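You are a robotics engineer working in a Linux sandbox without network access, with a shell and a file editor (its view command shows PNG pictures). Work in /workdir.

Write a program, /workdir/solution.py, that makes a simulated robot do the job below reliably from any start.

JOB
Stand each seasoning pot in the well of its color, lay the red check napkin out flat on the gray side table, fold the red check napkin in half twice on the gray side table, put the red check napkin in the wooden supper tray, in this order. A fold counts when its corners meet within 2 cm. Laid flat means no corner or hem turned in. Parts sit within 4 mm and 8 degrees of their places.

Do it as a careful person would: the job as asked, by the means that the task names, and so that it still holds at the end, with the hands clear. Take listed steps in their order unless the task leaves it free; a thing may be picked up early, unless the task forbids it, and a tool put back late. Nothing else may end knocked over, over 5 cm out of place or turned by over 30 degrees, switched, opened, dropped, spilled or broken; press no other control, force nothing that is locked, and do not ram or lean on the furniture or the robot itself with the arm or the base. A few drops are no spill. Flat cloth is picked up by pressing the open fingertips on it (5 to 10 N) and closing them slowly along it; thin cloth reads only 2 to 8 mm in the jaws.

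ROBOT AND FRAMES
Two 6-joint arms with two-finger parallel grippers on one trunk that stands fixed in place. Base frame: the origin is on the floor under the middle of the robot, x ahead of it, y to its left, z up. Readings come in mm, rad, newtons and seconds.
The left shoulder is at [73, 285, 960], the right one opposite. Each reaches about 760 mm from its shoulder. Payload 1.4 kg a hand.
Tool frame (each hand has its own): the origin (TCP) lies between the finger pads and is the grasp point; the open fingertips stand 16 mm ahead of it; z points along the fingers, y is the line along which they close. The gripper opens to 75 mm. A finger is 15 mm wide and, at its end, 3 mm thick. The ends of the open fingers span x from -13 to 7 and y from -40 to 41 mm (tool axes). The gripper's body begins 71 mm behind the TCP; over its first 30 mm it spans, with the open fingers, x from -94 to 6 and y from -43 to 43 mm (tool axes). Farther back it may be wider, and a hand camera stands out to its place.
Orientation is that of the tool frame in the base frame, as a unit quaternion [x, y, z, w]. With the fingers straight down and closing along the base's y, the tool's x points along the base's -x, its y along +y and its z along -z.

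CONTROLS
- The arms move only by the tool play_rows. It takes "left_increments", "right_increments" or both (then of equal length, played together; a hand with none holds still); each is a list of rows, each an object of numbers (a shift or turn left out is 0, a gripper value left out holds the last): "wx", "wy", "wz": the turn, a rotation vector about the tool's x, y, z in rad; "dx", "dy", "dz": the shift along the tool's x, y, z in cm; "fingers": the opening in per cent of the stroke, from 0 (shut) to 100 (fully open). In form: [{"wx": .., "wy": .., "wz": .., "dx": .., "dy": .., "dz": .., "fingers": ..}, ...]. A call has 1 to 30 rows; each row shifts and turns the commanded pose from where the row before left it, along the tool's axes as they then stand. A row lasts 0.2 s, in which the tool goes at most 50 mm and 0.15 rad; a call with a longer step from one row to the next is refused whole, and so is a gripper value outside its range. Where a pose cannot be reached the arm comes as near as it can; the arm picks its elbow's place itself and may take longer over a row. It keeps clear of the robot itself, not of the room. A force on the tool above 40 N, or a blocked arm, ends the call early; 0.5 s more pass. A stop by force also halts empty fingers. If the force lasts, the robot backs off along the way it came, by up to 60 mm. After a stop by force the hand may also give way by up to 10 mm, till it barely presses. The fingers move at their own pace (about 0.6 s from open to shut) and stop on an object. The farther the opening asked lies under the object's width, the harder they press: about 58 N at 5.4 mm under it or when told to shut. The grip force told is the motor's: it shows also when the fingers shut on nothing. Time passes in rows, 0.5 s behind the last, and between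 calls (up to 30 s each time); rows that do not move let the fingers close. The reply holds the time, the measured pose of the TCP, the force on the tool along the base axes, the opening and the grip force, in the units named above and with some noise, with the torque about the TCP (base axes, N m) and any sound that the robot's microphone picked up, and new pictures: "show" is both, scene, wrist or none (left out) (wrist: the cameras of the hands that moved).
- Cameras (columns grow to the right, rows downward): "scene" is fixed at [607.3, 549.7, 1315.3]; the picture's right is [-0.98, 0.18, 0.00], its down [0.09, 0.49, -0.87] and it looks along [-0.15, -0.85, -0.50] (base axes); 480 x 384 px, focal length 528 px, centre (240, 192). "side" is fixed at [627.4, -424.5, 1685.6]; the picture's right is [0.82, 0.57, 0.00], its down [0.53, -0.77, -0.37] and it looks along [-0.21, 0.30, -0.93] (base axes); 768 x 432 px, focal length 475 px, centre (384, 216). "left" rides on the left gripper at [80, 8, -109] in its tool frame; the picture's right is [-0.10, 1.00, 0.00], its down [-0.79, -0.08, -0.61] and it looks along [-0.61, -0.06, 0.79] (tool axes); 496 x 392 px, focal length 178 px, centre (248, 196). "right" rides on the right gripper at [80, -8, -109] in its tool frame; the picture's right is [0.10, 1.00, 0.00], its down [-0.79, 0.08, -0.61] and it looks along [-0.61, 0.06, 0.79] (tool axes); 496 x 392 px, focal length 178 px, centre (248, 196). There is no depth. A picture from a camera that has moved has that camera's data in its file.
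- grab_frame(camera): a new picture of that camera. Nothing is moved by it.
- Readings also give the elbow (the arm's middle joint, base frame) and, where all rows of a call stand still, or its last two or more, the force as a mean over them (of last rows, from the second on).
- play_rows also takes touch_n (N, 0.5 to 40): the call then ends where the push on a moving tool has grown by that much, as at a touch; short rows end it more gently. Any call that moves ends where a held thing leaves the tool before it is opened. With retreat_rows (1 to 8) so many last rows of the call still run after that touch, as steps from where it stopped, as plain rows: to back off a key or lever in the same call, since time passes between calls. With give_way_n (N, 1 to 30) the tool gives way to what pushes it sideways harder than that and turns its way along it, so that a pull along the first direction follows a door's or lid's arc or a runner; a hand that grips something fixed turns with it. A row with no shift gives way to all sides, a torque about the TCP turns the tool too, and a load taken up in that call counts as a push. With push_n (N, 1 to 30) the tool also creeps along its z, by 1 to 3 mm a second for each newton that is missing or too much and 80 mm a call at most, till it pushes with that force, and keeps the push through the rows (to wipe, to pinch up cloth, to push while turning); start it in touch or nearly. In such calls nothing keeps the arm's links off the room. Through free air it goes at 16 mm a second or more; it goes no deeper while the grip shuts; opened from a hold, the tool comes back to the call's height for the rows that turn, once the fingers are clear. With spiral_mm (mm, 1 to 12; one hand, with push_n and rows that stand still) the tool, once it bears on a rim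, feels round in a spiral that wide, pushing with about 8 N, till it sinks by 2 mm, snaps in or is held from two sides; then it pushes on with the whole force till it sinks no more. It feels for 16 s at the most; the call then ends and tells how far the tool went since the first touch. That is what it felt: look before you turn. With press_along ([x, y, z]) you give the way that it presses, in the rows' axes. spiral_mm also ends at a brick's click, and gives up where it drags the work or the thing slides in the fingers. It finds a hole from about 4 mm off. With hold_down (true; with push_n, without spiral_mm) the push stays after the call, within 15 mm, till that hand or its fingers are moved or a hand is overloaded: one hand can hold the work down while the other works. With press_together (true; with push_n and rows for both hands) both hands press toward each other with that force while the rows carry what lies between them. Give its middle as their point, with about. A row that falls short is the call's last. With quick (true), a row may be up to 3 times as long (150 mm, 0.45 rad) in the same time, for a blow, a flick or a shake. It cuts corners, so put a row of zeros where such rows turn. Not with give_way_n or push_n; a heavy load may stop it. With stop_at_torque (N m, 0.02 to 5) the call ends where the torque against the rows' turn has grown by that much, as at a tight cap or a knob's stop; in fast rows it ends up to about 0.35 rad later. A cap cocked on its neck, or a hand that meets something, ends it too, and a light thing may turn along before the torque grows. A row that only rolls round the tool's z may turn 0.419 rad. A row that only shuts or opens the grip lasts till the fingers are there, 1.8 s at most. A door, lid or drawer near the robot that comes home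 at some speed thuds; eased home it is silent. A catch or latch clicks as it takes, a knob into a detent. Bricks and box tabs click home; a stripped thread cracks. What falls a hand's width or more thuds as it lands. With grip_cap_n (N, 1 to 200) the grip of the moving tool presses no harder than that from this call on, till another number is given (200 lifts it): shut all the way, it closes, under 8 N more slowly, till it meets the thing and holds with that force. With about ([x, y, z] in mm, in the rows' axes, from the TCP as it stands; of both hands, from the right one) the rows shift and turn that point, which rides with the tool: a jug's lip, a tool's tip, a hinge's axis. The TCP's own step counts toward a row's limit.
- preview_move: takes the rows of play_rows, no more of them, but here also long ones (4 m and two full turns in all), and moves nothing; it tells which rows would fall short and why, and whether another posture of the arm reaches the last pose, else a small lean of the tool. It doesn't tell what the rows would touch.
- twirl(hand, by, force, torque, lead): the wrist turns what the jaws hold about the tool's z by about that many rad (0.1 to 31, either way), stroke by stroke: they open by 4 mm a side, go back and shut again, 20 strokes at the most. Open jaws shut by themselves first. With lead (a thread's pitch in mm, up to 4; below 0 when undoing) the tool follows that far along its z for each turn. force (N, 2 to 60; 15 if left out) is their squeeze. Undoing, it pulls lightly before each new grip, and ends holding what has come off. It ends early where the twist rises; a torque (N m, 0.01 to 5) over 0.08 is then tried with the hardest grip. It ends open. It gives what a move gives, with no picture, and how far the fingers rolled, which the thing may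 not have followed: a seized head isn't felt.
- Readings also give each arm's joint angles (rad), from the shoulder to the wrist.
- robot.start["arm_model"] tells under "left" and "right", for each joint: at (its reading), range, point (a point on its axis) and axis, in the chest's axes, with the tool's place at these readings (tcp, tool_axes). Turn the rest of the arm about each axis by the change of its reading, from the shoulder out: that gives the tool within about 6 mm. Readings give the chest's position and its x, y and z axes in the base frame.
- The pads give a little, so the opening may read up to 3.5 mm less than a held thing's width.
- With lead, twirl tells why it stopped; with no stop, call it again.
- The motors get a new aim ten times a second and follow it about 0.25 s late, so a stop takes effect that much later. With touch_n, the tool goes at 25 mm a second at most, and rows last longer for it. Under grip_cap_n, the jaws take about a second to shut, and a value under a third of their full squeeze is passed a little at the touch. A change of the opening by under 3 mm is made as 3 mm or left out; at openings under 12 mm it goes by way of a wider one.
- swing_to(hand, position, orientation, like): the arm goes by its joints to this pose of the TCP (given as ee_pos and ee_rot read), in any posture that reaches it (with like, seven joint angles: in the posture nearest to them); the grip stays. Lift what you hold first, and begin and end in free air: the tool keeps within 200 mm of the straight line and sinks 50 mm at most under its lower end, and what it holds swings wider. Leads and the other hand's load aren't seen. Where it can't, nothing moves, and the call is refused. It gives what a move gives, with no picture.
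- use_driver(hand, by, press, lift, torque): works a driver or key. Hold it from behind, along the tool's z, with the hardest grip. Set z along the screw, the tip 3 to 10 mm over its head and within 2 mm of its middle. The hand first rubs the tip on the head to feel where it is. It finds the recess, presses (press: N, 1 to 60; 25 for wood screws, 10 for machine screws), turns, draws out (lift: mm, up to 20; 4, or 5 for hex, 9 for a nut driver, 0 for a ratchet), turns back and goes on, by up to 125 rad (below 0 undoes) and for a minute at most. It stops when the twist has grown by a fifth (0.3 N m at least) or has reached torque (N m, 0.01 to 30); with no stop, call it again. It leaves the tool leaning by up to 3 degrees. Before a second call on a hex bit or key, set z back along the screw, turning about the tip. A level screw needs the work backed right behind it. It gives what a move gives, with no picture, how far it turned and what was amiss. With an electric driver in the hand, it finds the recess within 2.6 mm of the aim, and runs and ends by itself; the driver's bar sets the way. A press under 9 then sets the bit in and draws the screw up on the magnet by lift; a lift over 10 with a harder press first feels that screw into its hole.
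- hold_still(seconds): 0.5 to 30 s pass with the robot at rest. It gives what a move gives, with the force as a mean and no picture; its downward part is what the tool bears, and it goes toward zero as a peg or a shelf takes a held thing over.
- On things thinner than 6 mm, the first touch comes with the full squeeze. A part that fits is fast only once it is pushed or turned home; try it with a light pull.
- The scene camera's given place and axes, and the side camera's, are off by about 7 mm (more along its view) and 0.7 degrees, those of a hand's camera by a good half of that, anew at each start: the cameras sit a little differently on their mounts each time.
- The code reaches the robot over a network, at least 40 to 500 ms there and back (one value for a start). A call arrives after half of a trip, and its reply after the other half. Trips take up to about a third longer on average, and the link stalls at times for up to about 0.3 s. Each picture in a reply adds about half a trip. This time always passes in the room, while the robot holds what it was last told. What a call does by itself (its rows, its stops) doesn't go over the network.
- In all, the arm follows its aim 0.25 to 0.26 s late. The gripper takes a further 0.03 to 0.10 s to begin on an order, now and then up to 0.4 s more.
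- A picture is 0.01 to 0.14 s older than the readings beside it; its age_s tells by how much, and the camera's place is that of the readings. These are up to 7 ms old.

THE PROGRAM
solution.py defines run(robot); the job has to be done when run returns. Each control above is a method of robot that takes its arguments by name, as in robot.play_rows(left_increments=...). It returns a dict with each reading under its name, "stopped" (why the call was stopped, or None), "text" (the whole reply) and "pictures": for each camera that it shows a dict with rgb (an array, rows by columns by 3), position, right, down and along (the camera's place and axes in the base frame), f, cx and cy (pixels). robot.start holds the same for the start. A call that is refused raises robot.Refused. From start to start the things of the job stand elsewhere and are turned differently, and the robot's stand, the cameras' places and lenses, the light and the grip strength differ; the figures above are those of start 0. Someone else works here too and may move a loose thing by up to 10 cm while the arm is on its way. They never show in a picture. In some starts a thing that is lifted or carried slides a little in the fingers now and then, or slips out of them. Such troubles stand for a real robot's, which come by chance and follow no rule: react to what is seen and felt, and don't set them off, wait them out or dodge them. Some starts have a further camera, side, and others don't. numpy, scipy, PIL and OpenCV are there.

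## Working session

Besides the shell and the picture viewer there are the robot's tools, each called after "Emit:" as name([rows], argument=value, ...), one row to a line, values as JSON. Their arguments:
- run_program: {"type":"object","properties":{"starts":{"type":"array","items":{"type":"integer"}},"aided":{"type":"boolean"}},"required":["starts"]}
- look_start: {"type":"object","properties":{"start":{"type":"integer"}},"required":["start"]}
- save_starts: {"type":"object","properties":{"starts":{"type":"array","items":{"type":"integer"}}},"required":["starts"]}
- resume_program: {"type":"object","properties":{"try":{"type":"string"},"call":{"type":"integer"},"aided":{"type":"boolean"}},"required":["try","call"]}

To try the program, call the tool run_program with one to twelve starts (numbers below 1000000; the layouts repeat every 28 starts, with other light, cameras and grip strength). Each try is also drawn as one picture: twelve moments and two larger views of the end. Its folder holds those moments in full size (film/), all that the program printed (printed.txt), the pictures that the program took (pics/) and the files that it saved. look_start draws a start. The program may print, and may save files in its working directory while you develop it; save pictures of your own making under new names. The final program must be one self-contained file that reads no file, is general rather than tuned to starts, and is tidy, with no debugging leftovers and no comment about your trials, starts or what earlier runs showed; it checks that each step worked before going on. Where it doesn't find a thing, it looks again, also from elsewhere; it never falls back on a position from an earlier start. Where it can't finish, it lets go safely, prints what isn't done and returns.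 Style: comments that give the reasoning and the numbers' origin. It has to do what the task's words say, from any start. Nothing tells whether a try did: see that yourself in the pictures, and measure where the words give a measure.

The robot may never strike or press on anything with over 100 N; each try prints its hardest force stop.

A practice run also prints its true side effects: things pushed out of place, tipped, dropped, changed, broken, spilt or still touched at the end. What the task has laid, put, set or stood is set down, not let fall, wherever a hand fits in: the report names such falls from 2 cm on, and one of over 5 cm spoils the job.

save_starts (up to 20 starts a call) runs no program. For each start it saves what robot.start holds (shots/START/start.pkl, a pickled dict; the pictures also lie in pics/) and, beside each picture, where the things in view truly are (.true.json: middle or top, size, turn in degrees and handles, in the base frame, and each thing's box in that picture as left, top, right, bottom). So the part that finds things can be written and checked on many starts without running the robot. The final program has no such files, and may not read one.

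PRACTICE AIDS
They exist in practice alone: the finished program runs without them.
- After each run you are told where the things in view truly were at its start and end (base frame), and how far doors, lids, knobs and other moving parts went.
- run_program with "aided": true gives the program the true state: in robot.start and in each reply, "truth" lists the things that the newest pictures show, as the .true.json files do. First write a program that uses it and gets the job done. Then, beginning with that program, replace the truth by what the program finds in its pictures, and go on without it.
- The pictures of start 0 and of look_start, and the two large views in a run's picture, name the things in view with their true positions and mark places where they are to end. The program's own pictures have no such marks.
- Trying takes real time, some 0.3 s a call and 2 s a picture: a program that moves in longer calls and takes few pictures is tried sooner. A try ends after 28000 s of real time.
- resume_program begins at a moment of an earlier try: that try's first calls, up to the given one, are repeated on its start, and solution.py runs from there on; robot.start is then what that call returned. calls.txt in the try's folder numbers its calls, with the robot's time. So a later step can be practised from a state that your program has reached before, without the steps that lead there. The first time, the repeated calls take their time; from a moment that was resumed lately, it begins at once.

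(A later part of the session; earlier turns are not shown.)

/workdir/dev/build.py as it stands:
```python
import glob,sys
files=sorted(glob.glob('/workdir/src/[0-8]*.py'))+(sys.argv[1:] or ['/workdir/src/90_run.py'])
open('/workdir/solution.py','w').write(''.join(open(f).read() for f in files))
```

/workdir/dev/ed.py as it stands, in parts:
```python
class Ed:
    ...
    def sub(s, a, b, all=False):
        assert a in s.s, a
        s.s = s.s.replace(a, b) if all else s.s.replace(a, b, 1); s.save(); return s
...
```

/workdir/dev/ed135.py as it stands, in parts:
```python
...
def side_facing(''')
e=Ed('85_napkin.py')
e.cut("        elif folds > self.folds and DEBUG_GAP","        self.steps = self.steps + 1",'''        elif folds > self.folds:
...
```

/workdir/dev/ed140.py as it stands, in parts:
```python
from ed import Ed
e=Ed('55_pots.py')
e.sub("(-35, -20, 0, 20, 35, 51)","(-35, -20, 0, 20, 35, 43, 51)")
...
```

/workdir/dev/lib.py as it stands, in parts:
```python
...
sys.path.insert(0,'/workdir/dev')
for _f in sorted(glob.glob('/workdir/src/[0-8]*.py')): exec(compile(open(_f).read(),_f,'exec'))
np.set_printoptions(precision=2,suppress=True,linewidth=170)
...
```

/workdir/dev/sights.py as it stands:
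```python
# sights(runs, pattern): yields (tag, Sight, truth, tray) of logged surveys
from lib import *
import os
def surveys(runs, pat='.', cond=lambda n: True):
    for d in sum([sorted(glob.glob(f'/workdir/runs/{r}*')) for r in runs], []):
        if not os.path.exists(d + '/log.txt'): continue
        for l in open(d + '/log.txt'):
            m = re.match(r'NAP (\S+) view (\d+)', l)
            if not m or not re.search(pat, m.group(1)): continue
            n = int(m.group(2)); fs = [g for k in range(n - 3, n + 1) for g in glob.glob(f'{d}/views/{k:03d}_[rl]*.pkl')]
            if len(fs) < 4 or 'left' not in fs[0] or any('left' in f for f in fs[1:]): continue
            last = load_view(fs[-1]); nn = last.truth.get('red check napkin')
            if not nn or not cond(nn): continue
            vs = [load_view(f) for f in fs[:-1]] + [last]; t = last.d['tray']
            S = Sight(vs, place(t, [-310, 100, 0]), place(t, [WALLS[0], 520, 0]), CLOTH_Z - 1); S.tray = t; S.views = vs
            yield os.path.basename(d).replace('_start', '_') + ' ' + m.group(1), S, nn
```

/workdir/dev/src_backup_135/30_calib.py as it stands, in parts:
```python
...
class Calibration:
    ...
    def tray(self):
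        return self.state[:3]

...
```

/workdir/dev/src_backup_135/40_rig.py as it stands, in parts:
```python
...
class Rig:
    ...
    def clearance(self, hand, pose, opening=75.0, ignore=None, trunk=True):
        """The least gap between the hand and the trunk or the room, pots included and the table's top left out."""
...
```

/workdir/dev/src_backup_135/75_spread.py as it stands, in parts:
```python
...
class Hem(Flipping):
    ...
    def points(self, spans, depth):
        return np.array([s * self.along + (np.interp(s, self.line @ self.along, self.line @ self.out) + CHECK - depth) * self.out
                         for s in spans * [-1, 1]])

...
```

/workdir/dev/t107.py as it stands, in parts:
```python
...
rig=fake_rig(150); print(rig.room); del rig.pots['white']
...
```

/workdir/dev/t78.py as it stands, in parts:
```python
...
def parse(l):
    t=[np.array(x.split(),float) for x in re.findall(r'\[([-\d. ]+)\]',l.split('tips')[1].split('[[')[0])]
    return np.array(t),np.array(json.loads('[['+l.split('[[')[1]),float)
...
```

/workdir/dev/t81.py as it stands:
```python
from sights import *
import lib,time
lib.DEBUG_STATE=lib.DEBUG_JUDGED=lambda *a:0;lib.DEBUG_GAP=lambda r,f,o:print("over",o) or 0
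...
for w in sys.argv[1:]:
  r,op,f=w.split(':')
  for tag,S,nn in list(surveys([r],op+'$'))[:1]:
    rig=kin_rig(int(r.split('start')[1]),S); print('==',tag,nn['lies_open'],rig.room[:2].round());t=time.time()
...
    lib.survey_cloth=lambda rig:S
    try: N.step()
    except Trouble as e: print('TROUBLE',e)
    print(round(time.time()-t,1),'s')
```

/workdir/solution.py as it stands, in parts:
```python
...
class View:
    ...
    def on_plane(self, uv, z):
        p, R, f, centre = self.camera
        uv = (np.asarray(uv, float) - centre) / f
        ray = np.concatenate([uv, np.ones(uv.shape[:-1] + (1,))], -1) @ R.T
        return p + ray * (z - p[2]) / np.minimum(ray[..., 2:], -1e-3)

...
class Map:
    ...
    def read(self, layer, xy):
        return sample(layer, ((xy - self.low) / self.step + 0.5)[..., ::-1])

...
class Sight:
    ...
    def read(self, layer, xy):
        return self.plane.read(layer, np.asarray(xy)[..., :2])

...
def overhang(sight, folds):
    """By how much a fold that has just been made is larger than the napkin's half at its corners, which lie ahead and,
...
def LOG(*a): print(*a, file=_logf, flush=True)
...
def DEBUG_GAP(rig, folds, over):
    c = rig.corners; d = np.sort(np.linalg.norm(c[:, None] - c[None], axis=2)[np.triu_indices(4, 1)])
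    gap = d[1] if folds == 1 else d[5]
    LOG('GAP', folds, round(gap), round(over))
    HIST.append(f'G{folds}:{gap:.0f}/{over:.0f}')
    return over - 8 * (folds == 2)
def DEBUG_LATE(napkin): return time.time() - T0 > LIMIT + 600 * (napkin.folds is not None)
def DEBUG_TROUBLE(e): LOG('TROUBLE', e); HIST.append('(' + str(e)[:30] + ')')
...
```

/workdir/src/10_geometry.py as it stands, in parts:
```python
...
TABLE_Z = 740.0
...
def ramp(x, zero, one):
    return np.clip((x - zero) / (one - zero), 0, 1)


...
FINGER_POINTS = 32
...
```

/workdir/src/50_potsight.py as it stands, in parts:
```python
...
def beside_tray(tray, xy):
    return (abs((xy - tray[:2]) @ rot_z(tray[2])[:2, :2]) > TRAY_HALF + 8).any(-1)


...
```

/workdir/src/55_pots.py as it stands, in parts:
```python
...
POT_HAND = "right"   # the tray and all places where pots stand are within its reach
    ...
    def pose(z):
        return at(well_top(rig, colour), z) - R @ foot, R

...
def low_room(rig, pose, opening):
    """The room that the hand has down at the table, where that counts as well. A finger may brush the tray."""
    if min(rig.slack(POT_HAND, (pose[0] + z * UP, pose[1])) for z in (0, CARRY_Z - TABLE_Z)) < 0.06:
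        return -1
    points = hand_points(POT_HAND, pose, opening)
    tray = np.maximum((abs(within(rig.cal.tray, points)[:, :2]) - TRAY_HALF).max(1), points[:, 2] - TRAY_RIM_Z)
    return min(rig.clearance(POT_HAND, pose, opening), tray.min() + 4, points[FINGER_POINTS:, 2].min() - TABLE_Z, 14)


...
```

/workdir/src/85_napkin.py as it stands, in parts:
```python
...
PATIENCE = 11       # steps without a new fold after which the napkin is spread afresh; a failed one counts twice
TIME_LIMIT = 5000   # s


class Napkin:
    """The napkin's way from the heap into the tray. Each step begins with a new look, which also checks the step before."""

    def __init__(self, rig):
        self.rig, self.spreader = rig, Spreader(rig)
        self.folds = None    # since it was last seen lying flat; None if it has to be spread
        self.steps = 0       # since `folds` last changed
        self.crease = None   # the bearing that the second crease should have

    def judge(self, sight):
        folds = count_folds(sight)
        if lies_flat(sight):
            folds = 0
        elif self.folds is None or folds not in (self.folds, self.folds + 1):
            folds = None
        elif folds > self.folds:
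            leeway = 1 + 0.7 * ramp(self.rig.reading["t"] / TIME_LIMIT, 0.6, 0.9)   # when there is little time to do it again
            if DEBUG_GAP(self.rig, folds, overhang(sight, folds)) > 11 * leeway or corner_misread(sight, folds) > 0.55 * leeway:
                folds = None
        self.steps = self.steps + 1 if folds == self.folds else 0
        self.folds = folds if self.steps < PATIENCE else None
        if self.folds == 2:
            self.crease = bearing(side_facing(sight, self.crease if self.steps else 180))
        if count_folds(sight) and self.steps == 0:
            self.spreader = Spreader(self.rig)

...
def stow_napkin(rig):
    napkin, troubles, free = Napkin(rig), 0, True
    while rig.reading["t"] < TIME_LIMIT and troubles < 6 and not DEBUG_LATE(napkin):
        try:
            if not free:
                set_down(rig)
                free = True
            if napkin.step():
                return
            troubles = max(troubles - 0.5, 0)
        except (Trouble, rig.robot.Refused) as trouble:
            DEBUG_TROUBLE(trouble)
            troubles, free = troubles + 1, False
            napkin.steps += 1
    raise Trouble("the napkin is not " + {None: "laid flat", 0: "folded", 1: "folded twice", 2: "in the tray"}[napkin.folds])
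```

```bash
cd /workdir/dev; cp -r ../src src_backup_137; cat > e137.py <<'EOF'
from ed import Ed
e=Ed('55_pots.py')
e.sub('''    return min(rig.clearance(POT_HAND, pose, opening), tray.min() + 4, points[FINGER_POINTS:, 2].min() - TABLE_Z, 14)
''','''    # The hand's outline is too coarse to keep a standing pot from under its body, so those get a wide berth.
    palm = pose[0] + pose[1] @ [-44, 0, -70]
    berths = [np.linalg.norm((cap - palm)[:2]) - 85 for cap in rig.pots.values() if beside_tray(rig.cal.tray, cap[:2])]
    return min(rig.clearance(POT_HAND, pose, opening), tray.min() + 4, points[FINGER_POINTS:, 2].min() - TABLE_Z, 14, *berths)
''')
e=Ed('85_napkin.py')
e.sub('TIME_LIMIT = 5000   # s','TIME_LIMIT = 3000   # s')
e.sub('''ramp(self.rig.reading["t"] / TIME_LIMIT, 0.6, 0.9)''','''ramp(TIME_LIMIT - self.rig.reading["t"], 1100, 600)''')
EOF
python3 e137.py; grep -n "def ramp" -A4 ../src/*.py; grep -n "def beside_tray" -A6 ../src/*.py; sed -n 195,293p ../src/55_pots.py; sed -n 78,95p ../src/40_rig.py; sed -n 162,185p ../src/70_clothmoves.py; sed -n 325,393p ../src/75_spread.py; sed -n 200,214p ../src/30_calib.py
```

```text
../src/10_geometry.py:65:def ramp(x, zero, one):
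../src/10_geometry.py-66-    return np.clip((x - zero) / (one - zero), 0, 1)
../src/10_geometry.py-67-
../src/10_geometry.py-68-
../src/10_geometry.py-69-def at(xy, z):
../src/50_potsight.py:144:def beside_tray(tray, xy):
../src/50_potsight.py-145-    return (abs((xy - tray[:2]) @ rot_z(tray[2])[:2, :2]) > TRAY_HALF + 8).any(-1)
../src/50_potsight.py-146-
../src/50_potsight.py-147-
../src/50_potsight.py-148-def find_pots(views, tray, colours):
../src/50_potsight.py-149-    """Where pots stand on the table: the views have to show a cap at the same place,
../src/50_potsight.py-150-    and a close fit in one of them has to bear it out."""
            later, effort = low_room(rig, end, 44), np.linalg.norm(rotvec(turn)) + np.linalg.norm(end[0] - p) / 300
            if later > 6:
                plans.append((30 * stands + room + later - effort - abs(lean) / 30 - abs(tilt) / 2, (p, R), end, stands))
    return max(plans, key=lambda plan: plan[0])[1:] if plans else None


def raise_pot(rig, colour, views):
    """Stand a pot up again if it has fallen over. False if these views and closer ones do not show it lying within reach."""
    spot = find_lying(views, rig.cal.tray, colour, place(rig.room, [TABLE_FRONT, WALLS[1], 0]), place(rig.room, [0, 400, 0]), 0.35)
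    for tries in range(3):
        if spot is not None:
            poses = [rig.vantage(POT_HAND, at(spot, AXIS_Z), 890, heading, 5) for heading in (-60, -20, 20, 60)]
            views = [rig.look_from(POT_HAND, pose) for pose in poses if pose] + views * (tries == 0)
            # From several sides, a pot that lies scores 0.55 to 0.75, or less in deep shade, and one that stands up to 0.46.
            least = 0.52 if colour in rig.pots else 0.44
            spot = find_lying(views, rig.cal.tray, colour, spot - 35, spot + 35, least) if views else None
        if spot is None:
            return tries > 0
        rig.pots.pop(colour, None)
        plan = plan_raising(rig, spot)
        LOG('raise', colour, spot, plan and (plan[0][0], ANGLES(plan[0][1]), plan[1][0], ANGLES(plan[1][1]), plan[2]))
        if not plan:
            return tries > 0
        (p, R), end, stands = plan
        rig.handled = colour
        rig.travel(POT_HAND, (p + (CARRY_Z - TABLE_Z) * UP, R), opening=50)
        if take_pot(rig, (p, R)):
            rig.rise([POT_HAND], CARRY_Z - TABLE_Z, step=15)
            stand_pot(rig, end)
            if stands:
                break
            spot = end[0]
        rig.grip({POT_HAND: 75})
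    return True


def unseated_pots(rig):
    """The colours whose cap does not show over its well, seen from two sides if need be."""
    missing = list(COLOURS)
    for heading in (0, -25):
        pose = rig.vantage(POT_HAND, place(rig.cal.tray, [WELLS[0, 0], 0, 800]), 910, heading, 0)
        if missing and pose:
            rig.travel(POT_HAND, pose, opening=75)
            view = look_at_tray(rig, POT_HAND)
            fits = {colour: fit_cap(view, colour, well_top(rig, colour)) for colour in missing}
            LOG('check', {c: None if f is None else (f - well_top(rig, c))[:2].round(1).tolist() for c, f in fits.items()})
            missing = [colour for colour, fit in fits.items()
                       if fit is None or np.linalg.norm(fit - well_top(rig, colour)) > 5]
    return missing


def free_pot_hand(rig):
    """After any trouble with a pot: stand it on the table if it is still held, and take the hand away."""
    if rig.handled and holds_pot(rig):
        p, R = rig.tool(POT_HAND)
        spots = [p] + [place(rig.room, [x, y, 0]) for x in (-200, -170, -230) for y in range(-100, 101, 40)]
        poses = [(at(spot, TABLE_Z + CAP_HEIGHT - GRIP_DEPTH), R) for spot in spots
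                 if (abs(within(rig.cal.tray, spot)[:2]) > TRAY_HALF + POT_RADIUS + 5).any()]
        p, R = max(poses, key=lambda pose: min(rig.clearance(POT_HAND, pose, 44), 200 * rig.slack(POT_HAND, pose), 15))
        stand_pot(rig, (p, R))
    rig.rise([POT_HAND], max(CARRY_Z + CAP_HEIGHT - rig.tool(POT_HAND)[0][2], 0), step=15)
    rig.handled = None
    rig.grip({POT_HAND: 75}, grip_cap_n=200)


def seat_pots(rig, todo):
    """Seat the pots of these colours, and any others that turn out not to be in their wells."""
    todo, lost = list(todo), True
    doubts = dict.fromkeys(COLOURS, 0)   # from 2 on, the pot may have fallen over
    for attempt in range(14):
        if not todo:
            todo = unseated_pots(rig)
            if not todo:
                rig.handled = None
                rig.grip({POT_HAND: 75}, grip_cap_n=200)
                return rig.park(POT_HAND)
            lost = True
        if lost:
            views = survey_pots(rig, todo, 930 - 20 * (attempt % 3))
            LOG('survey', {c: p[:2].round().tolist() for c, p in rig.pots.items() if c in todo})
            doubts.update({colour: doubts[colour] + 1 for colour in todo if colour not in rig.pots})
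            raised = next((colour for colour in todo if doubts[colour] > 1 and raise_pot(rig, colour, views)), None)
            if raised:
                doubts[raised] = 0
                continue
        plans = [(plan_pot(rig, colour), colour) for colour in todo if colour in rig.pots]
        # The pot with most room goes first, which makes room for the others.
        plans = sorted((plan for plan in plans if plan[0]), key=lambda plan: -plan[0][0])
        lost = True
        if plans:
            (_, R_pot, R_well), colour = plans[0]
            rig.handled = colour
            LOG('plan', colour, [ANGLES(R) for R in (R_pot, R_well)])
            foot = pick_pot(rig, colour, R_pot)
            origin = (rig.goal(POT_HAND)[0] - (CARRY_Z - TABLE_Z) * UP, R_pot)
            if foot is not None and put_pot(rig, colour, R_well, foot, origin):
                todo.remove(colour)
                rig.pots[colour], lost = well_top(rig, colour), False
            else:
        return forward(hand, q)[:2]

    def allows(self, paths, most=20):
        """Whether the robot itself finds that its arms get past each other, and within `most` mm of these poses."""
        try:
            text = self.robot.preview_move(**{
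                hand + "_increments": increments([self.command[hand]] + [self.told(hand, pose) for pose in poses])
                for hand, poses in paths.items()})["text"]
        except (Trouble, self.robot.Refused) as e:
            LOG('   PREVIEW refused', e)
            return False
        if 'every row' not in text: LOG('   PREVIEW', text[:200])
        return "other arm" not in text and all(float(mm) < most for mm in re.findall(r"short by ([\d.]+)", text))

    def move(self, paths, step=40.0, opening=None, **options):
        """Go along straight lines through lists of poses, one list for each hand that moves,
        by `step` mm a row at the most. Returns why the move stopped early, or None."""
        paths = {hand: [self.goal(hand)] + poses for hand, poses in paths.items()}
def touch(rig, hand, point, R, opening, newtons):
    """From above, press the open fingertips on this point of the cloth."""
    way = press_way(hand, point, R)
    near = tip_pose(point + 5 * way / way[2], R)
    rig.go({hand: [(near[0] + 25 * UP, R)]}, opening=opening)
    rig.go({hand: [near]}, step=12)
    rig.settle(hand, near, 1.5)
    press_cloth(rig, [hand], [{}] * 5, newtons)
    # The soft wrist comes to rest askew, and a finger that bears harder would drag the cloth from under the other.
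    tilts = []
    for _ in range(4):
        now = rig.tool(hand)[1]
        tilt = now[2, 1] - R[2, 1]
        tilts.append(np.degrees(tilt))
        if abs(tilt) < np.radians(0.25):
            break
        turn = -tilt * np.cross(now[:, 1], UP) @ now
        press_cloth(rig, [hand], [dict(zip(("wx", "wy", "wz"), turn.clip(-0.08, 0.08))), {}], newtons, about=TIP.tolist())
    LOG('   pressed', hand, within(rig.room, point)[:2], ANGLES(R), tip(rig, hand) - point, 'tilts', np.array(tilts), rig.reading[hand + '_moment'])


def shut(rig, hands, stride, newtons=None, still=0):
    """Shut the fingers by `stride` mm a row, pressing on the table if `newtons` is given. With `still`, the finger on that
    side of the tool's y stays in its place. Cloth that buckles may pass for a thing that has left them, which ends the call."""
        self.patience -= not self.make(scooping)
        return True

    def make(self, move):
        done = move.run()
        if done:
            self.flips = self.flips + bool(move.scooping) if isinstance(move, Scooping) else 0
        return done

    def step(self, sight):
        if count_folds(sight) == 0 and self.patience > 0 and self.flips < MOST_FLIPS and self.finish(OpenSheet(self.rig, sight)):
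            return
        self.patience = 9
        options, best = self.options(sight), (-np.inf, None, None)
        for merit, middle, move in options:
            cost = move.plan() if merit - 10 > best[0] else BARRED
            if cost < BARRED and merit - 0.6 * cost > best[0]:
                best = merit - 0.6 * cost, middle, move
        _, middle, move = best
        LOG('   options', [(round(m), type(h).__name__[:2], round(bearing(h.piece.out if type(h) is Scooping else h.hold.out))) for m, _, h in options[:7]], 'best', round(max(best[0], -999)), 'whim', self.whim)
        self.slides = self.slides + 1 if isinstance(move, Scooping) and not move.scooping else 0
        if not move:
            LOG('OP fetch')
            self.missed = []
            fetch(self.rig, sight)
            return
        self.missed.append(middle)
        if self.make(move):
            self.missed = []
        else: LOG('OP miss')


def fetch(rig, sight):
    """Draw the napkin, by its leading part, to where both hands reach it."""
    cloth = footprint(rig, sight)
    if not len(cloth):
        return False
    shift = place(rig.room, [-110, FREE_MIDDLES[0], 0]) - at(cloth.mean(0), 0)
    leading = cloth[cloth @ shift[:2] >= np.percentile(cloth @ shift[:2], rig.dice.uniform(0, 60))]
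    point = at(leading[np.linalg.norm(leading - leading.mean(0), axis=1).argmin()], sight.plane.z + 1)
    for lift in (130, 60):
        ends = [point + lift * UP, point + shift + lift * UP, point + shift + 25 * unit(shift) + 15 * UP]
        way = cheapest(plan_way(rig, taking({hand: point}, np.eye(3), 0.02) + [Station({hand: end}, np.eye(3), 0.02) for end in ends],
                                PINCH_OPENING) for hand in SIDE)
        if way:
            break
    if not way or not take(rig, way[:1]):
        return False
    follow(rig, way[1:])
    let_go(rig, way[0])
    return True


def set_down(rig):
    """After any trouble with the napkin: bring it down on the free table with one hand, and park both."""
    holding = [hand for hand in SIDE if holds_cloth(rig, hand)]
    for hand in SIDE:
        if hand not in holding[-1:]:
            let_go(rig, [hand])
            rig.park(hand)
    for hand in holding[-1:]:
        start, end = tip(rig, hand), place(rig.room, [-130, FREE_MIDDLES[0] + 60 * SIDE[hand], CLOTH_Z + 15])
        points = [at(start, max(start[2], 900)), at(end + [120, 0, 0], max(start[2], 900)), end + [70, 0, 90], end]
        way = held_way(rig, [Station({hand: point}, np.eye(3), 0.02) for point in points], PINCH_OPENING)
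        if not way:
            raise Trouble("there is no way to set the napkin down")
        follow(rig, way)
        let_go(rig, [hand])
        rig.park(hand)
            def residual(state, play):
                self.pose_view(view, state, play)
                return ((view.project(place(state, points[found])) - edge[found]) * normal[found]).sum(1)

            # Errors of neighbouring edge points go together, so each counts for little.
            y, cov, r = self._solve(view.name, residual, 0.75 * reach, y, 0.3 * reach if reach < 10 else 30)
            tray = self.tray + y[:3] * self.spread[:3]
        visible = sample(view.free, uv) > 0.99
        visible[:112] &= ring_size > 4 * reach
        surprise = y[:n] @ np.linalg.solve(self.cov, y[:n]) + y[n:] @ y[n:]
        view.stats = (int(found.sum()), int(visible.sum()), int((abs(r) < 1).sum()), round(float(np.median(abs(r))), 2), round(surprise))
        if (abs(r) < 1).sum() < 0.55 * visible.sum() or surprise > 60:
            self.pose_view(view)
            return False
        self._accept(y, cov)
```

```bash
cd /workdir/dev; cat > e138.py <<'EOF'
from ed import Ed
e=Ed('85_napkin.py')
e.sub('''0.55 * leeway:
                folds = None
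        self.steps = self.steps + 1 if folds == self.folds else 0
        self.folds = folds if self.steps < PATIENCE else None
''','''0.55 * leeway:
                report(self.rig, f"the corners of fold {folds} do not meet")
                folds = None
        self.steps = self.steps + 1 if folds == self.folds else 0
        self.folds = folds if self.steps < PATIENCE else None
        if self.steps == 0:
            report(self.rig, "the napkin " + {None: "has to be spread afresh", 0: "lies flat", 1: "is folded once", 2: "is folded twice"}[folds])
''')
e.sub('''

class Napkin:''','''

def report(rig, news):
    print(f"{rig.reading['t']:.0f} s: {news}")


class Napkin:''')
e.sub('''            DEBUG_TROUBLE(trouble)
''','''            DEBUG_TROUBLE(trouble)
            report(rig, trouble)
''')
EOF
python3 e138.py
cat > tidy.py <<'EOF'
import glob,re,ast,symtable,builtins
files=sorted(glob.glob('/workdir/src/[0-8]*.py'))+['/workdir/src/90_run.py']
s=''.join(open(f).read() for f in files)
def sub(a,b):
    global s
    assert s.count(a)==1,(a,s.count(a)); s=s.replace(a,b)
sub('''        except (Trouble, self.robot.Refused) as e:
            LOG(''','''        except (Trouble, self.robot.Refused):
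            LOG(''')
sub("DEBUG_GAP(self.rig, folds, overhang(sight, folds))","overhang(sight, folds)")
sub(" and not DEBUG_LATE(napkin)","")
out=[]
for l in s.split('\n'):
    t=l.strip()
    if re.match(r"(LOG|DEBUG_\w+)\(",t) or t.startswith(("view.stats =","if 'every row' not in text: LOG","tilts = []","tilts.append(","else: LOG(")):
        continue
    out.append(l)
s='\n'.join(out)
assert 'LOG' not in s and 'DEBUG' not in s and 'ANGLES' not in s
if not s.endswith('\n'): s+='\n'
tree=ast.parse(s)
top=symtable.symtable(s,'s','exec')
glob_names={x.get_name() for x in top.get_symbols() if x.is_assigned() or x.is_imported() or x.is_namespace()}
used=set()
def walk(t):
    for x in t.get_symbols():
        n=x.get_name()
        if x.is_referenced() and (x.is_global() or t is top):
            used.add(n)
            if n not in glob_names and not hasattr(builtins,n): print('UNDEFINED',t.get_name(),n)
    for c in t.get_children(): walk(c)
walk(top)
print('unused globals',sorted(glob_names-used))
for f in ast.walk(tree):
    if isinstance(f,ast.FunctionDef):
        st={n.id for n in ast.walk(f) if isinstance(n,ast.Name) and isinstance(n.ctx,ast.Store)}|{a.arg for a in f.args.args}|{h.name for h in ast.walk(f) if isinstance(h,ast.ExceptHandler) and h.name}
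        ld={n.id for n in ast.walk(f) if isinstance(n,ast.Name) and isinstance(n.ctx,ast.Load)}
        u=st-ld-{'_','self'}
        if u: print('unused in',f.name,f.lineno,u)
attrs_l={n.attr for n in ast.walk(tree) if isinstance(n,ast.Attribute) and isinstance(n.ctx,ast.Load)}
attrs_s={n.attr for n in ast.walk(tree) if isinstance(n,ast.Attribute) and isinstance(n.ctx,ast.Store)}
meths={m.name for c in ast.walk(tree) if isinstance(c,ast.ClassDef) for m in c.body if isinstance(m,ast.FunctionDef)}
print('attrs never read',attrs_s-attrs_l,'methods never used',meths-attrs_l-{'__init__'})
open('/workdir/solution.py','w').write(s)
print(len(s.split('\n')),'lines')
EOF
python3 tidy.py; cd ..; python3 -c "import solution"; grep -n "open(\|np.save\|np.load\|imwrite\|pickle\|truth" solution.py; grep -n -i "start [0-9]\|trial\|earlier run\|practice" solution.py; head -40 solution.py; cd dev; timeout 100 python3 t81.py 128_start179:op13:2 2>&1 | tail -8
```

```text
unused globals ['run']
unused in residual 458 {'play'}
attrs never read set() methods never used {'on_plane'}
2724 lines
import itertools
import re

import cv2
import numpy as np
from scipy.spatial.transform import Rotation

# ---------------------------------------------------------------- dimensions
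# All lengths are in mm. The sizes of the things were measured once, in pictures of them.
TABLE_Z = 740.0
TRAY_HALF = np.array([144.0, 114.0])   # outside; the wells are at the -x end
TRAY_RIM_Z, TRAY_FLOOR_Z, RING_Z = 764.0, 745.0, 762.0
BAY, BAY_HALF = np.array([27.0, 0, TRAY_FLOOR_Z]), np.array([109.0, 106.0])   # the compartment beside the wells
RING_RADIUS = 24.5
WELLS = np.array([[-111.2, (k - 1.5) * 54.33, RING_Z] for k in range(4)])
POT_RADIUS, POT_HEIGHT = 17.0, 57.0
# The tray stands in a corner of the room. In its frame: the wall behind it (x), the wall to its
# right (y), and the front, right side and top of boxes round other people's things and their leaning
# card on the table's left.
WALLS = (164.0, -170.0)
NEIGHBOURS = ((-250, 513, 750), (-48, 518, 813), (-135, 598, 830), (-135, 690, 905), (50, 535, 1100))

# The arms, from robot.start["arm_model"]; its third joint is fixed and is left out.
SIDE = {"left": 1, "right": -1}
JOINT_MIN = np.array([-2.58, -1.535, 0.58, -1.535, 0.035, -2.059])   # 0.58: a straighter elbow reads friction as a large force
JOINT_MAX = np.array([2.58, 2.059, 3.054, 1.535, 3.106, 2.059])
UPPER_ARM, FOREARM, WRIST_LINK = 264.0, np.array([245.0, 0, 60]), 74.0
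WRIST_TO_TCP = np.array([-44.0, 0, -166.3])
DOWN = np.diag([-1.0, 1, -1])          # fingers straight down, closing along y
UP = np.array([0.0, 0, 1])
OTHER = {"left": "right", "right": "left"}
TRUNK_X, TRUNK_Z = 150.0, 1030.0       # a hand behind and below these meets the robot's trunk


class Trouble(Exception):
    """A step cannot be done as planned."""


# ------------------------------------------------------------------ geometry
def rot(v):
== 128_179 op13 0.27 [ 534. -381.]
OP tray -55.33761089141392 247.00565641297263 -58.586346436490494 (3, array([ 27., -68., 772.]), [(32, 12, 0), (32, 12, 0), (45, 12, 0), (20, 20, 0), (0, 20, 0), (0, 20, 0), (0, 20, 0), (0, 20, 0), (0, 20, 0), (0, 20, 0)])
0.3 s
```

```bash
cd /workdir/dev; grep -n "def on_plane" -B1 -A6 ../solution.py; sed -n 452,464p ../solution.py; grep -n "def corner_misread" -A28 ../solution.py; grep -n "def has_all_layers" -A22 ../solution.py; grep -n "layers" ../solution.py
```

```text
249-
250:    def on_plane(self, uv, z):
251-        p, R, f, centre = self.camera
252-        uv = (np.asarray(uv, float) - centre) / f
253-        ray = np.concatenate([uv, np.ones(uv.shape[:-1] + (1,))], -1) @ R.T
254-        return p + ray * (z - p[2]) / np.minimum(ray[..., 2:], -1e-3)
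255-
256-    def hide(self, points, margin=3):
            patch = cv2.resize(bright[v - 16:v + 24, u - 20:u + 20], None, fx=4, fy=4)
            dark = patch < (np.percentile(patch[-30:], 15) + np.median(patch[:30])) / 2
            _, labels, stats, _ = cv2.connectedComponentsWithStats(dark.astype(np.uint8))
            rows, cols = np.nonzero(labels == 1 + stats[1:, 4].argmax())
            found.append([u - 20 + (cols[rows < rows.min() + 6].mean() + 0.5) / 4, v - 16 + rows.min() / 4])

        def residual(state, play):
            self.pose_view(view, state)
            return (view.project(view.tool[0] + tips @ view.tool[1].T) - found).ravel()

        if abs(residual(self.state, 0)).max() < 15:
            self.observe(view.name, residual, 0.5)

1534:def corner_misread(sight, folds):
1535-    """By how many stripes the checks at the upper layer's free corners differ from what is due there. Those of a
1536-    smooth corner read up to 0.5 off; one that is tucked under shows the table or another layer."""
1537-    patch, worst = sight.patches[0], 0
1538-    for side in (90, -90)[:3 - folds]:
1539-        (middle, step), aside = patch.frame(0), patch.frame(side)[1]
1540-        last = middle + (patch.steps_across(step) * step + patch.steps_across(aside) * aside) / 2
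1541-        due = (np.floor(last + (step + aside) / 2) % 2 == 0).sum()
1542-        points = patch.around(last + 0.6 * (step + aside), 1.5)[0] + np.mgrid[-1:2, -1:2].reshape(2, -1).T
1543-        worst = max(worst, abs(sight.read(sight.stripes, points).mean() - due))
1544-    return worst
1545-
1546-
1547-def side_facing(sight, heading):
1548-    """The direction of the upper layer's side that faces about towards `heading`."""
1549-    middle, step = sight.patches[0].frame(heading)
1550-    return unit(at(step @ sight.patches[0].around(middle, 3)[1], 0))
1551-
1552-
1553-# ------------------------------------------------------------- handling cloth
1554-TABLE_FRONT = -258.0      # in the room's frame, as are all places below
1555-TIP = np.array([6.0, 0, 16])   # the end of the fingers' edge that touches first when the hand leans
1556-CLOTH_Z = TABLE_Z + 3
1557-# The orientations a hand may take, as heading, lean and tilt in the frame of the cloth it holds.
1558-# The ridge that a pinch raises runs along that frame's x at the headings 0 and 180.
1559-ANGLE_GRID = np.mgrid[-180:180:15, 4:69:8, -45:46:15].reshape(3, -1).T
1560-TURNS = np.array([aim(heading, lean) @ rot_x(np.radians(tilt)) for heading, lean, tilt in ANGLE_GRID])
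1561-HOVER = 80.0   # over the cloth, where a hand is clear of any heap
1562-PINCH_OPENING = 44.0
2030:    def has_all_layers(self):
2031-        """One layer reads 1.5 to 1.9 in the fingers, as strong as the grip is, and two read 0.4 more or over.
2032-        They lie loose on each other in the left hand only, since the right one has the crease."""
2033-        widths = [self.rig.opening(hand) for hand in SIDE]
2034-        if self.layers == 1:
2035-            self.singles.extend(widths)
2036-            return True
2037-        least = min(np.median(self.singles or 2) + 0.33, 1.95)
2038-        return widths[0] > least and np.mean(widths) > least - 0.02
2039-
2040-    def run(self):
2041-        """False if the end could not be taken."""
2042-        rig = self.rig
2043-        if self.slid and self.miss:
2044-            Scooping.overrun = np.clip(self.overrun + 0.5 * self.miss, -5, 10)
2045-        Scooping.slid = not (self.scooping or self.miss)
2046-        if not self.scooping:
2047-            return slide(rig, self.sliding)
2048-        way = self.scoop() and held_way(rig, self.piece.onward(rig, {hand: tip(rig, hand) for hand in SIDE}, self.scooping.push), 20)
2049-        if not way:
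2050-            let_go(rig, SIDE, max(30, rig.opening("left")))
2051-            rig.park_both()
2052-            way = self.plan_return()
1515:    """How far all layers together reach across the upper one towards `heading`, within two checks of the `side` (a heading too)."""
1829:    """The cloth clings to two shut fingertips, and its layers to each other, better than to the table."""
1948:    def __init__(self, rig, piece, layers=1):
1949:        self.rig, self.piece, self.edges, self.layers = rig, piece, piece.abreast(0), layers
2028:        return all(holds_cloth(rig, hand) for hand in SIDE) and self.has_all_layers()
2030:    def has_all_layers(self):
2034:        if self.layers == 1:
2510:def fold(rig, sight, layers):
2512:    scooping = Scooping(rig, Folding(rig, sight), layers)
2559:    It stays low and the fingers do not tilt, so that its layers keep their hold on each other."""
```

```bash
cd /workdir/dev; python3 - <<'EOF'
s=open('tidy.py').read()
s=s.replace("out=[]\n","s=re.sub(r'    def on_plane.*?\\n\\n','',s,count=1,flags=re.S)\nout=[]\n",1)
open('tidy.py','w').write(s)
EOF
python3 tidy.py; cat t81.py | head -50; sed -n 1930,1950p ../solution.py; sed -n 1990,2062p ../solution.py; sed -n 2498,2520p ../solution.py
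```

```text
unused globals ['run']
unused in residual 452 {'play'}
attrs never read set() methods never used set()
2718 lines
from sights import *
import lib,time
lib.DEBUG_STATE=lib.DEBUG_JUDGED=lambda *a:0;lib.DEBUG_GAP=lambda r,f,o:print("over",o) or 0
lib.LOG=lambda *a: print(*a) if a[0].startswith(('OP','   tilt','   align','   far','   errors','   combed','   corners','   options')) else 0
for w in sys.argv[1:]:
  r,op,f=w.split(':')
  for tag,S,nn in list(surveys([r],op+'$'))[:1]:
    rig=kin_rig(int(r.split('start')[1]),S); print('==',tag,nn['lies_open'],rig.room[:2].round());t=time.time()
    N=Napkin(rig); N.folds=eval(f); N.crease=-50; N.steps=2; N.spreader.flips=2*(f=="None")
    lib.survey_cloth=lambda rig:S
    try: N.step()
    except Trouble as e: print('TROUBLE',e)
    print(round(time.time()-t,1),'s')
        return {hand: at(self.patch.around(self.middle + (depth / CHECK - CHECKS / 2) * self.ahead
                                           + sign * (self.half_width - self.insets[hand] / CHECK) * self.left)[0], CLOTH_Z)
                for hand, sign in SIDE.items()}


class Scooping:
    """Taking the end of a `piece` of napkin with both hands, or first sliding it to where that can be done.
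    The piece tells its points by `abreast`, the stations that follow by `onward`, and goes on by `carry`."""

    overrun, slid = 0.0, False   # by how much slides have taken the end too far, and whether the last step was one
    singles = []                 # what the fingers have read on a single layer

    def __init__(self, rig, piece, layers=1):
        self.rig, self.piece, self.edges, self.layers = rig, piece, piece.abreast(0), layers
        self.sliding = self.scooping = self.miss = None
        # Where the end has to lie. A table that is close to the trunk leaves room for little overhang.
        self.x = max(TABLE_FRONT - OVERHANG, NEAREST_EDGE - rig.room[0])

    def plan_scoop(self, edges, ask=False):
        """The steepest scoop that has room, or None. From close by, the robot can be asked about its trunk."""
        rig = self.rig
            goals = {hand: place(rig.room, [self.x, y + sign * width / 2, CLOTH_Z]) for hand, sign in SIDE.items()}
            sliding = slide_way(rig, pins, sum(edges.values()) / 2, turn, sum(goals.values()) / 2 + self.overrun * ahead(rig))
            scooping = sliding and self.plan_scoop(goals)
            cost = sliding[0] + scooping.cost + 0.7 * abs(y - 313) if scooping else BARRED
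            if cost < best:
                best, self.sliding = cost, sliding[1]
        return best / 3 + 80 + 0.6 * abs(turn) if self.sliding else BARRED

    def scoop(self):
        """Pass the outer fingers under the overhanging end, lift it on them and shut. True if both hands hold it."""
        rig, edges, error = self.rig, {}, {}
        for hand, edge in self.edges.items():
            rig.travel(hand, self.scooping.pose(hand, -2, 50), opening=SCOOP_OPENING)
            shift, misfit = self.piece.sight.shift_in(rig.look(hand), edge + 45 * ahead(rig))
            # The slanting view misjudges the shift along the edge.
            edges[hand] = edge + (misfit < 0.25) * (shift @ ahead(rig)) * ahead(rig)
        scoop = self.scooping = self.plan_scoop(edges, ask=True)
        if not scoop:
            return False
        rig.go({hand: scoop.descent(hand) for hand in SIDE}, step=10)
        for hand in SIDE:
            rig.settle(hand, scoop.descent(hand)[-1], 1.2)
            error[hand] = rig.goal(hand)[0] - scoop.descent(hand)[-1][0]
        # What the close look found is the hand's own error, and holds for the table's edge as well.
        rig.move({hand: [(p + error[hand], R) for p, R in scoop.ascent(hand, TABLE_FRONT - within(rig.room, edge)[0])]
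                  for hand, edge in self.edges.items()}, step=5)
        if any(np.linalg.norm(rig.goal(hand)[0] - error[hand] - rig.tool(hand)[0]) > 8 for hand in SIDE):
            return False   # a finger has caught on the table's edge
        for opening in (45, 25, 10, 0):
            poses = {hand: scoop.pose(hand, scoop.last, 5, opening) for hand in SIDE}
            rig.move({hand: [(p + error[hand], R)] for hand, (p, R) in poses.items()}, step=5, opening=opening)
        shut(rig, SIDE, 5)
        return all(holds_cloth(rig, hand) for hand in SIDE) and self.has_all_layers()

    def has_all_layers(self):
        """One layer reads 1.5 to 1.9 in the fingers, as strong as the grip is, and two read 0.4 more or over.
        They lie loose on each other in the left hand only, since the right one has the crease."""
        widths = [self.rig.opening(hand) for hand in SIDE]
        if self.layers == 1:
            self.singles.extend(widths)
            return True
        least = min(np.median(self.singles or 2) + 0.33, 1.95)
        return widths[0] > least and np.mean(widths) > least - 0.02

    def run(self):
        """False if the end could not be taken."""
        rig = self.rig
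        if self.slid and self.miss:
            Scooping.overrun = np.clip(self.overrun + 0.5 * self.miss, -5, 10)
        Scooping.slid = not (self.scooping or self.miss)
        if not self.scooping:
            return slide(rig, self.sliding)
        way = self.scoop() and held_way(rig, self.piece.onward(rig, {hand: tip(rig, hand) for hand in SIDE}, self.scooping.push), 20)
        if not way:
            let_go(rig, SIDE, max(30, rig.opening("left")))
            rig.park_both()
            way = self.plan_return()
            if way:
                slide(rig, way)
            return False
        self.piece.carry(rig, way)
        withdraw(rig, SIDE, 65)
        return True


# ------------------------------------------------------- spreading the napkin
FREE_MIDDLES = (313, 335, 352)   # y of the napkin's middle: between the tray and the neighbours, or more to the left
HANG_Z = 1040.0           # the napkin's length over the table
LEAST_SPAN = 85.0         # between two pinches, which only hands that lean apart can manage
CORNER_INSET = 55.0       # a pinch nearer to a corner leaves it curled
MOST_FLIPS = 2            # in a row; a corner that outlasts these outlasts any
STROKE = 62.0             # the cloth in a pinch's ridge, and on from there towards the corner
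# The ways of the fingertips (x, height) that lay a hanging napkin down. Held by a hem, it is drawn over
                follow(rig, [{hand: (p + 8 * ahead(rig) + 3 * UP, R) for hand, (p, R) in laid.items()}], step=7)
                return comb_out(rig)
            follow(rig, way[1:3], step=7)
            follow(rig, way[3:], step=7)


def fold(rig, sight, layers):
    """One step towards the next fold. False if it cannot be made."""
    scooping = Scooping(rig, Folding(rig, sight), layers)
    return scooping.plan() < BARRED and scooping.run()


def swivel(rig, sight, lines, margin, turn, goal):
    """Slide the napkin by its ends in one of the directions `lines`. False if that is out of reach."""
    inner = on_table(rig, sight.xy[cv2.erode(sight.cloth, disc(int(margin * 4 / 3)), borderValue=0) > 0])
    pairs = [{hand: at(inner[(SIDE[hand] * inner @ towards(line)[:2]).argmax()], CLOTH_Z) for hand in SIDE}
             for line in lines if len(inner)]
    way = cheapest(slide_way(rig, pins, at(sight.points.mean(0), CLOTH_Z), turn, place(rig.room, at(goal, CLOTH_Z))) for pins in pairs)
    return way and slide(rig, way)


def turn_strip(rig, sight):
    """Bring the once folded napkin's length in line with the table's depth, by its leading corners."""
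```

```bash
cd /workdir; cp solution.py dev/final_batch1.py; python3 -c "import solution"
```

```text
(no output)
```

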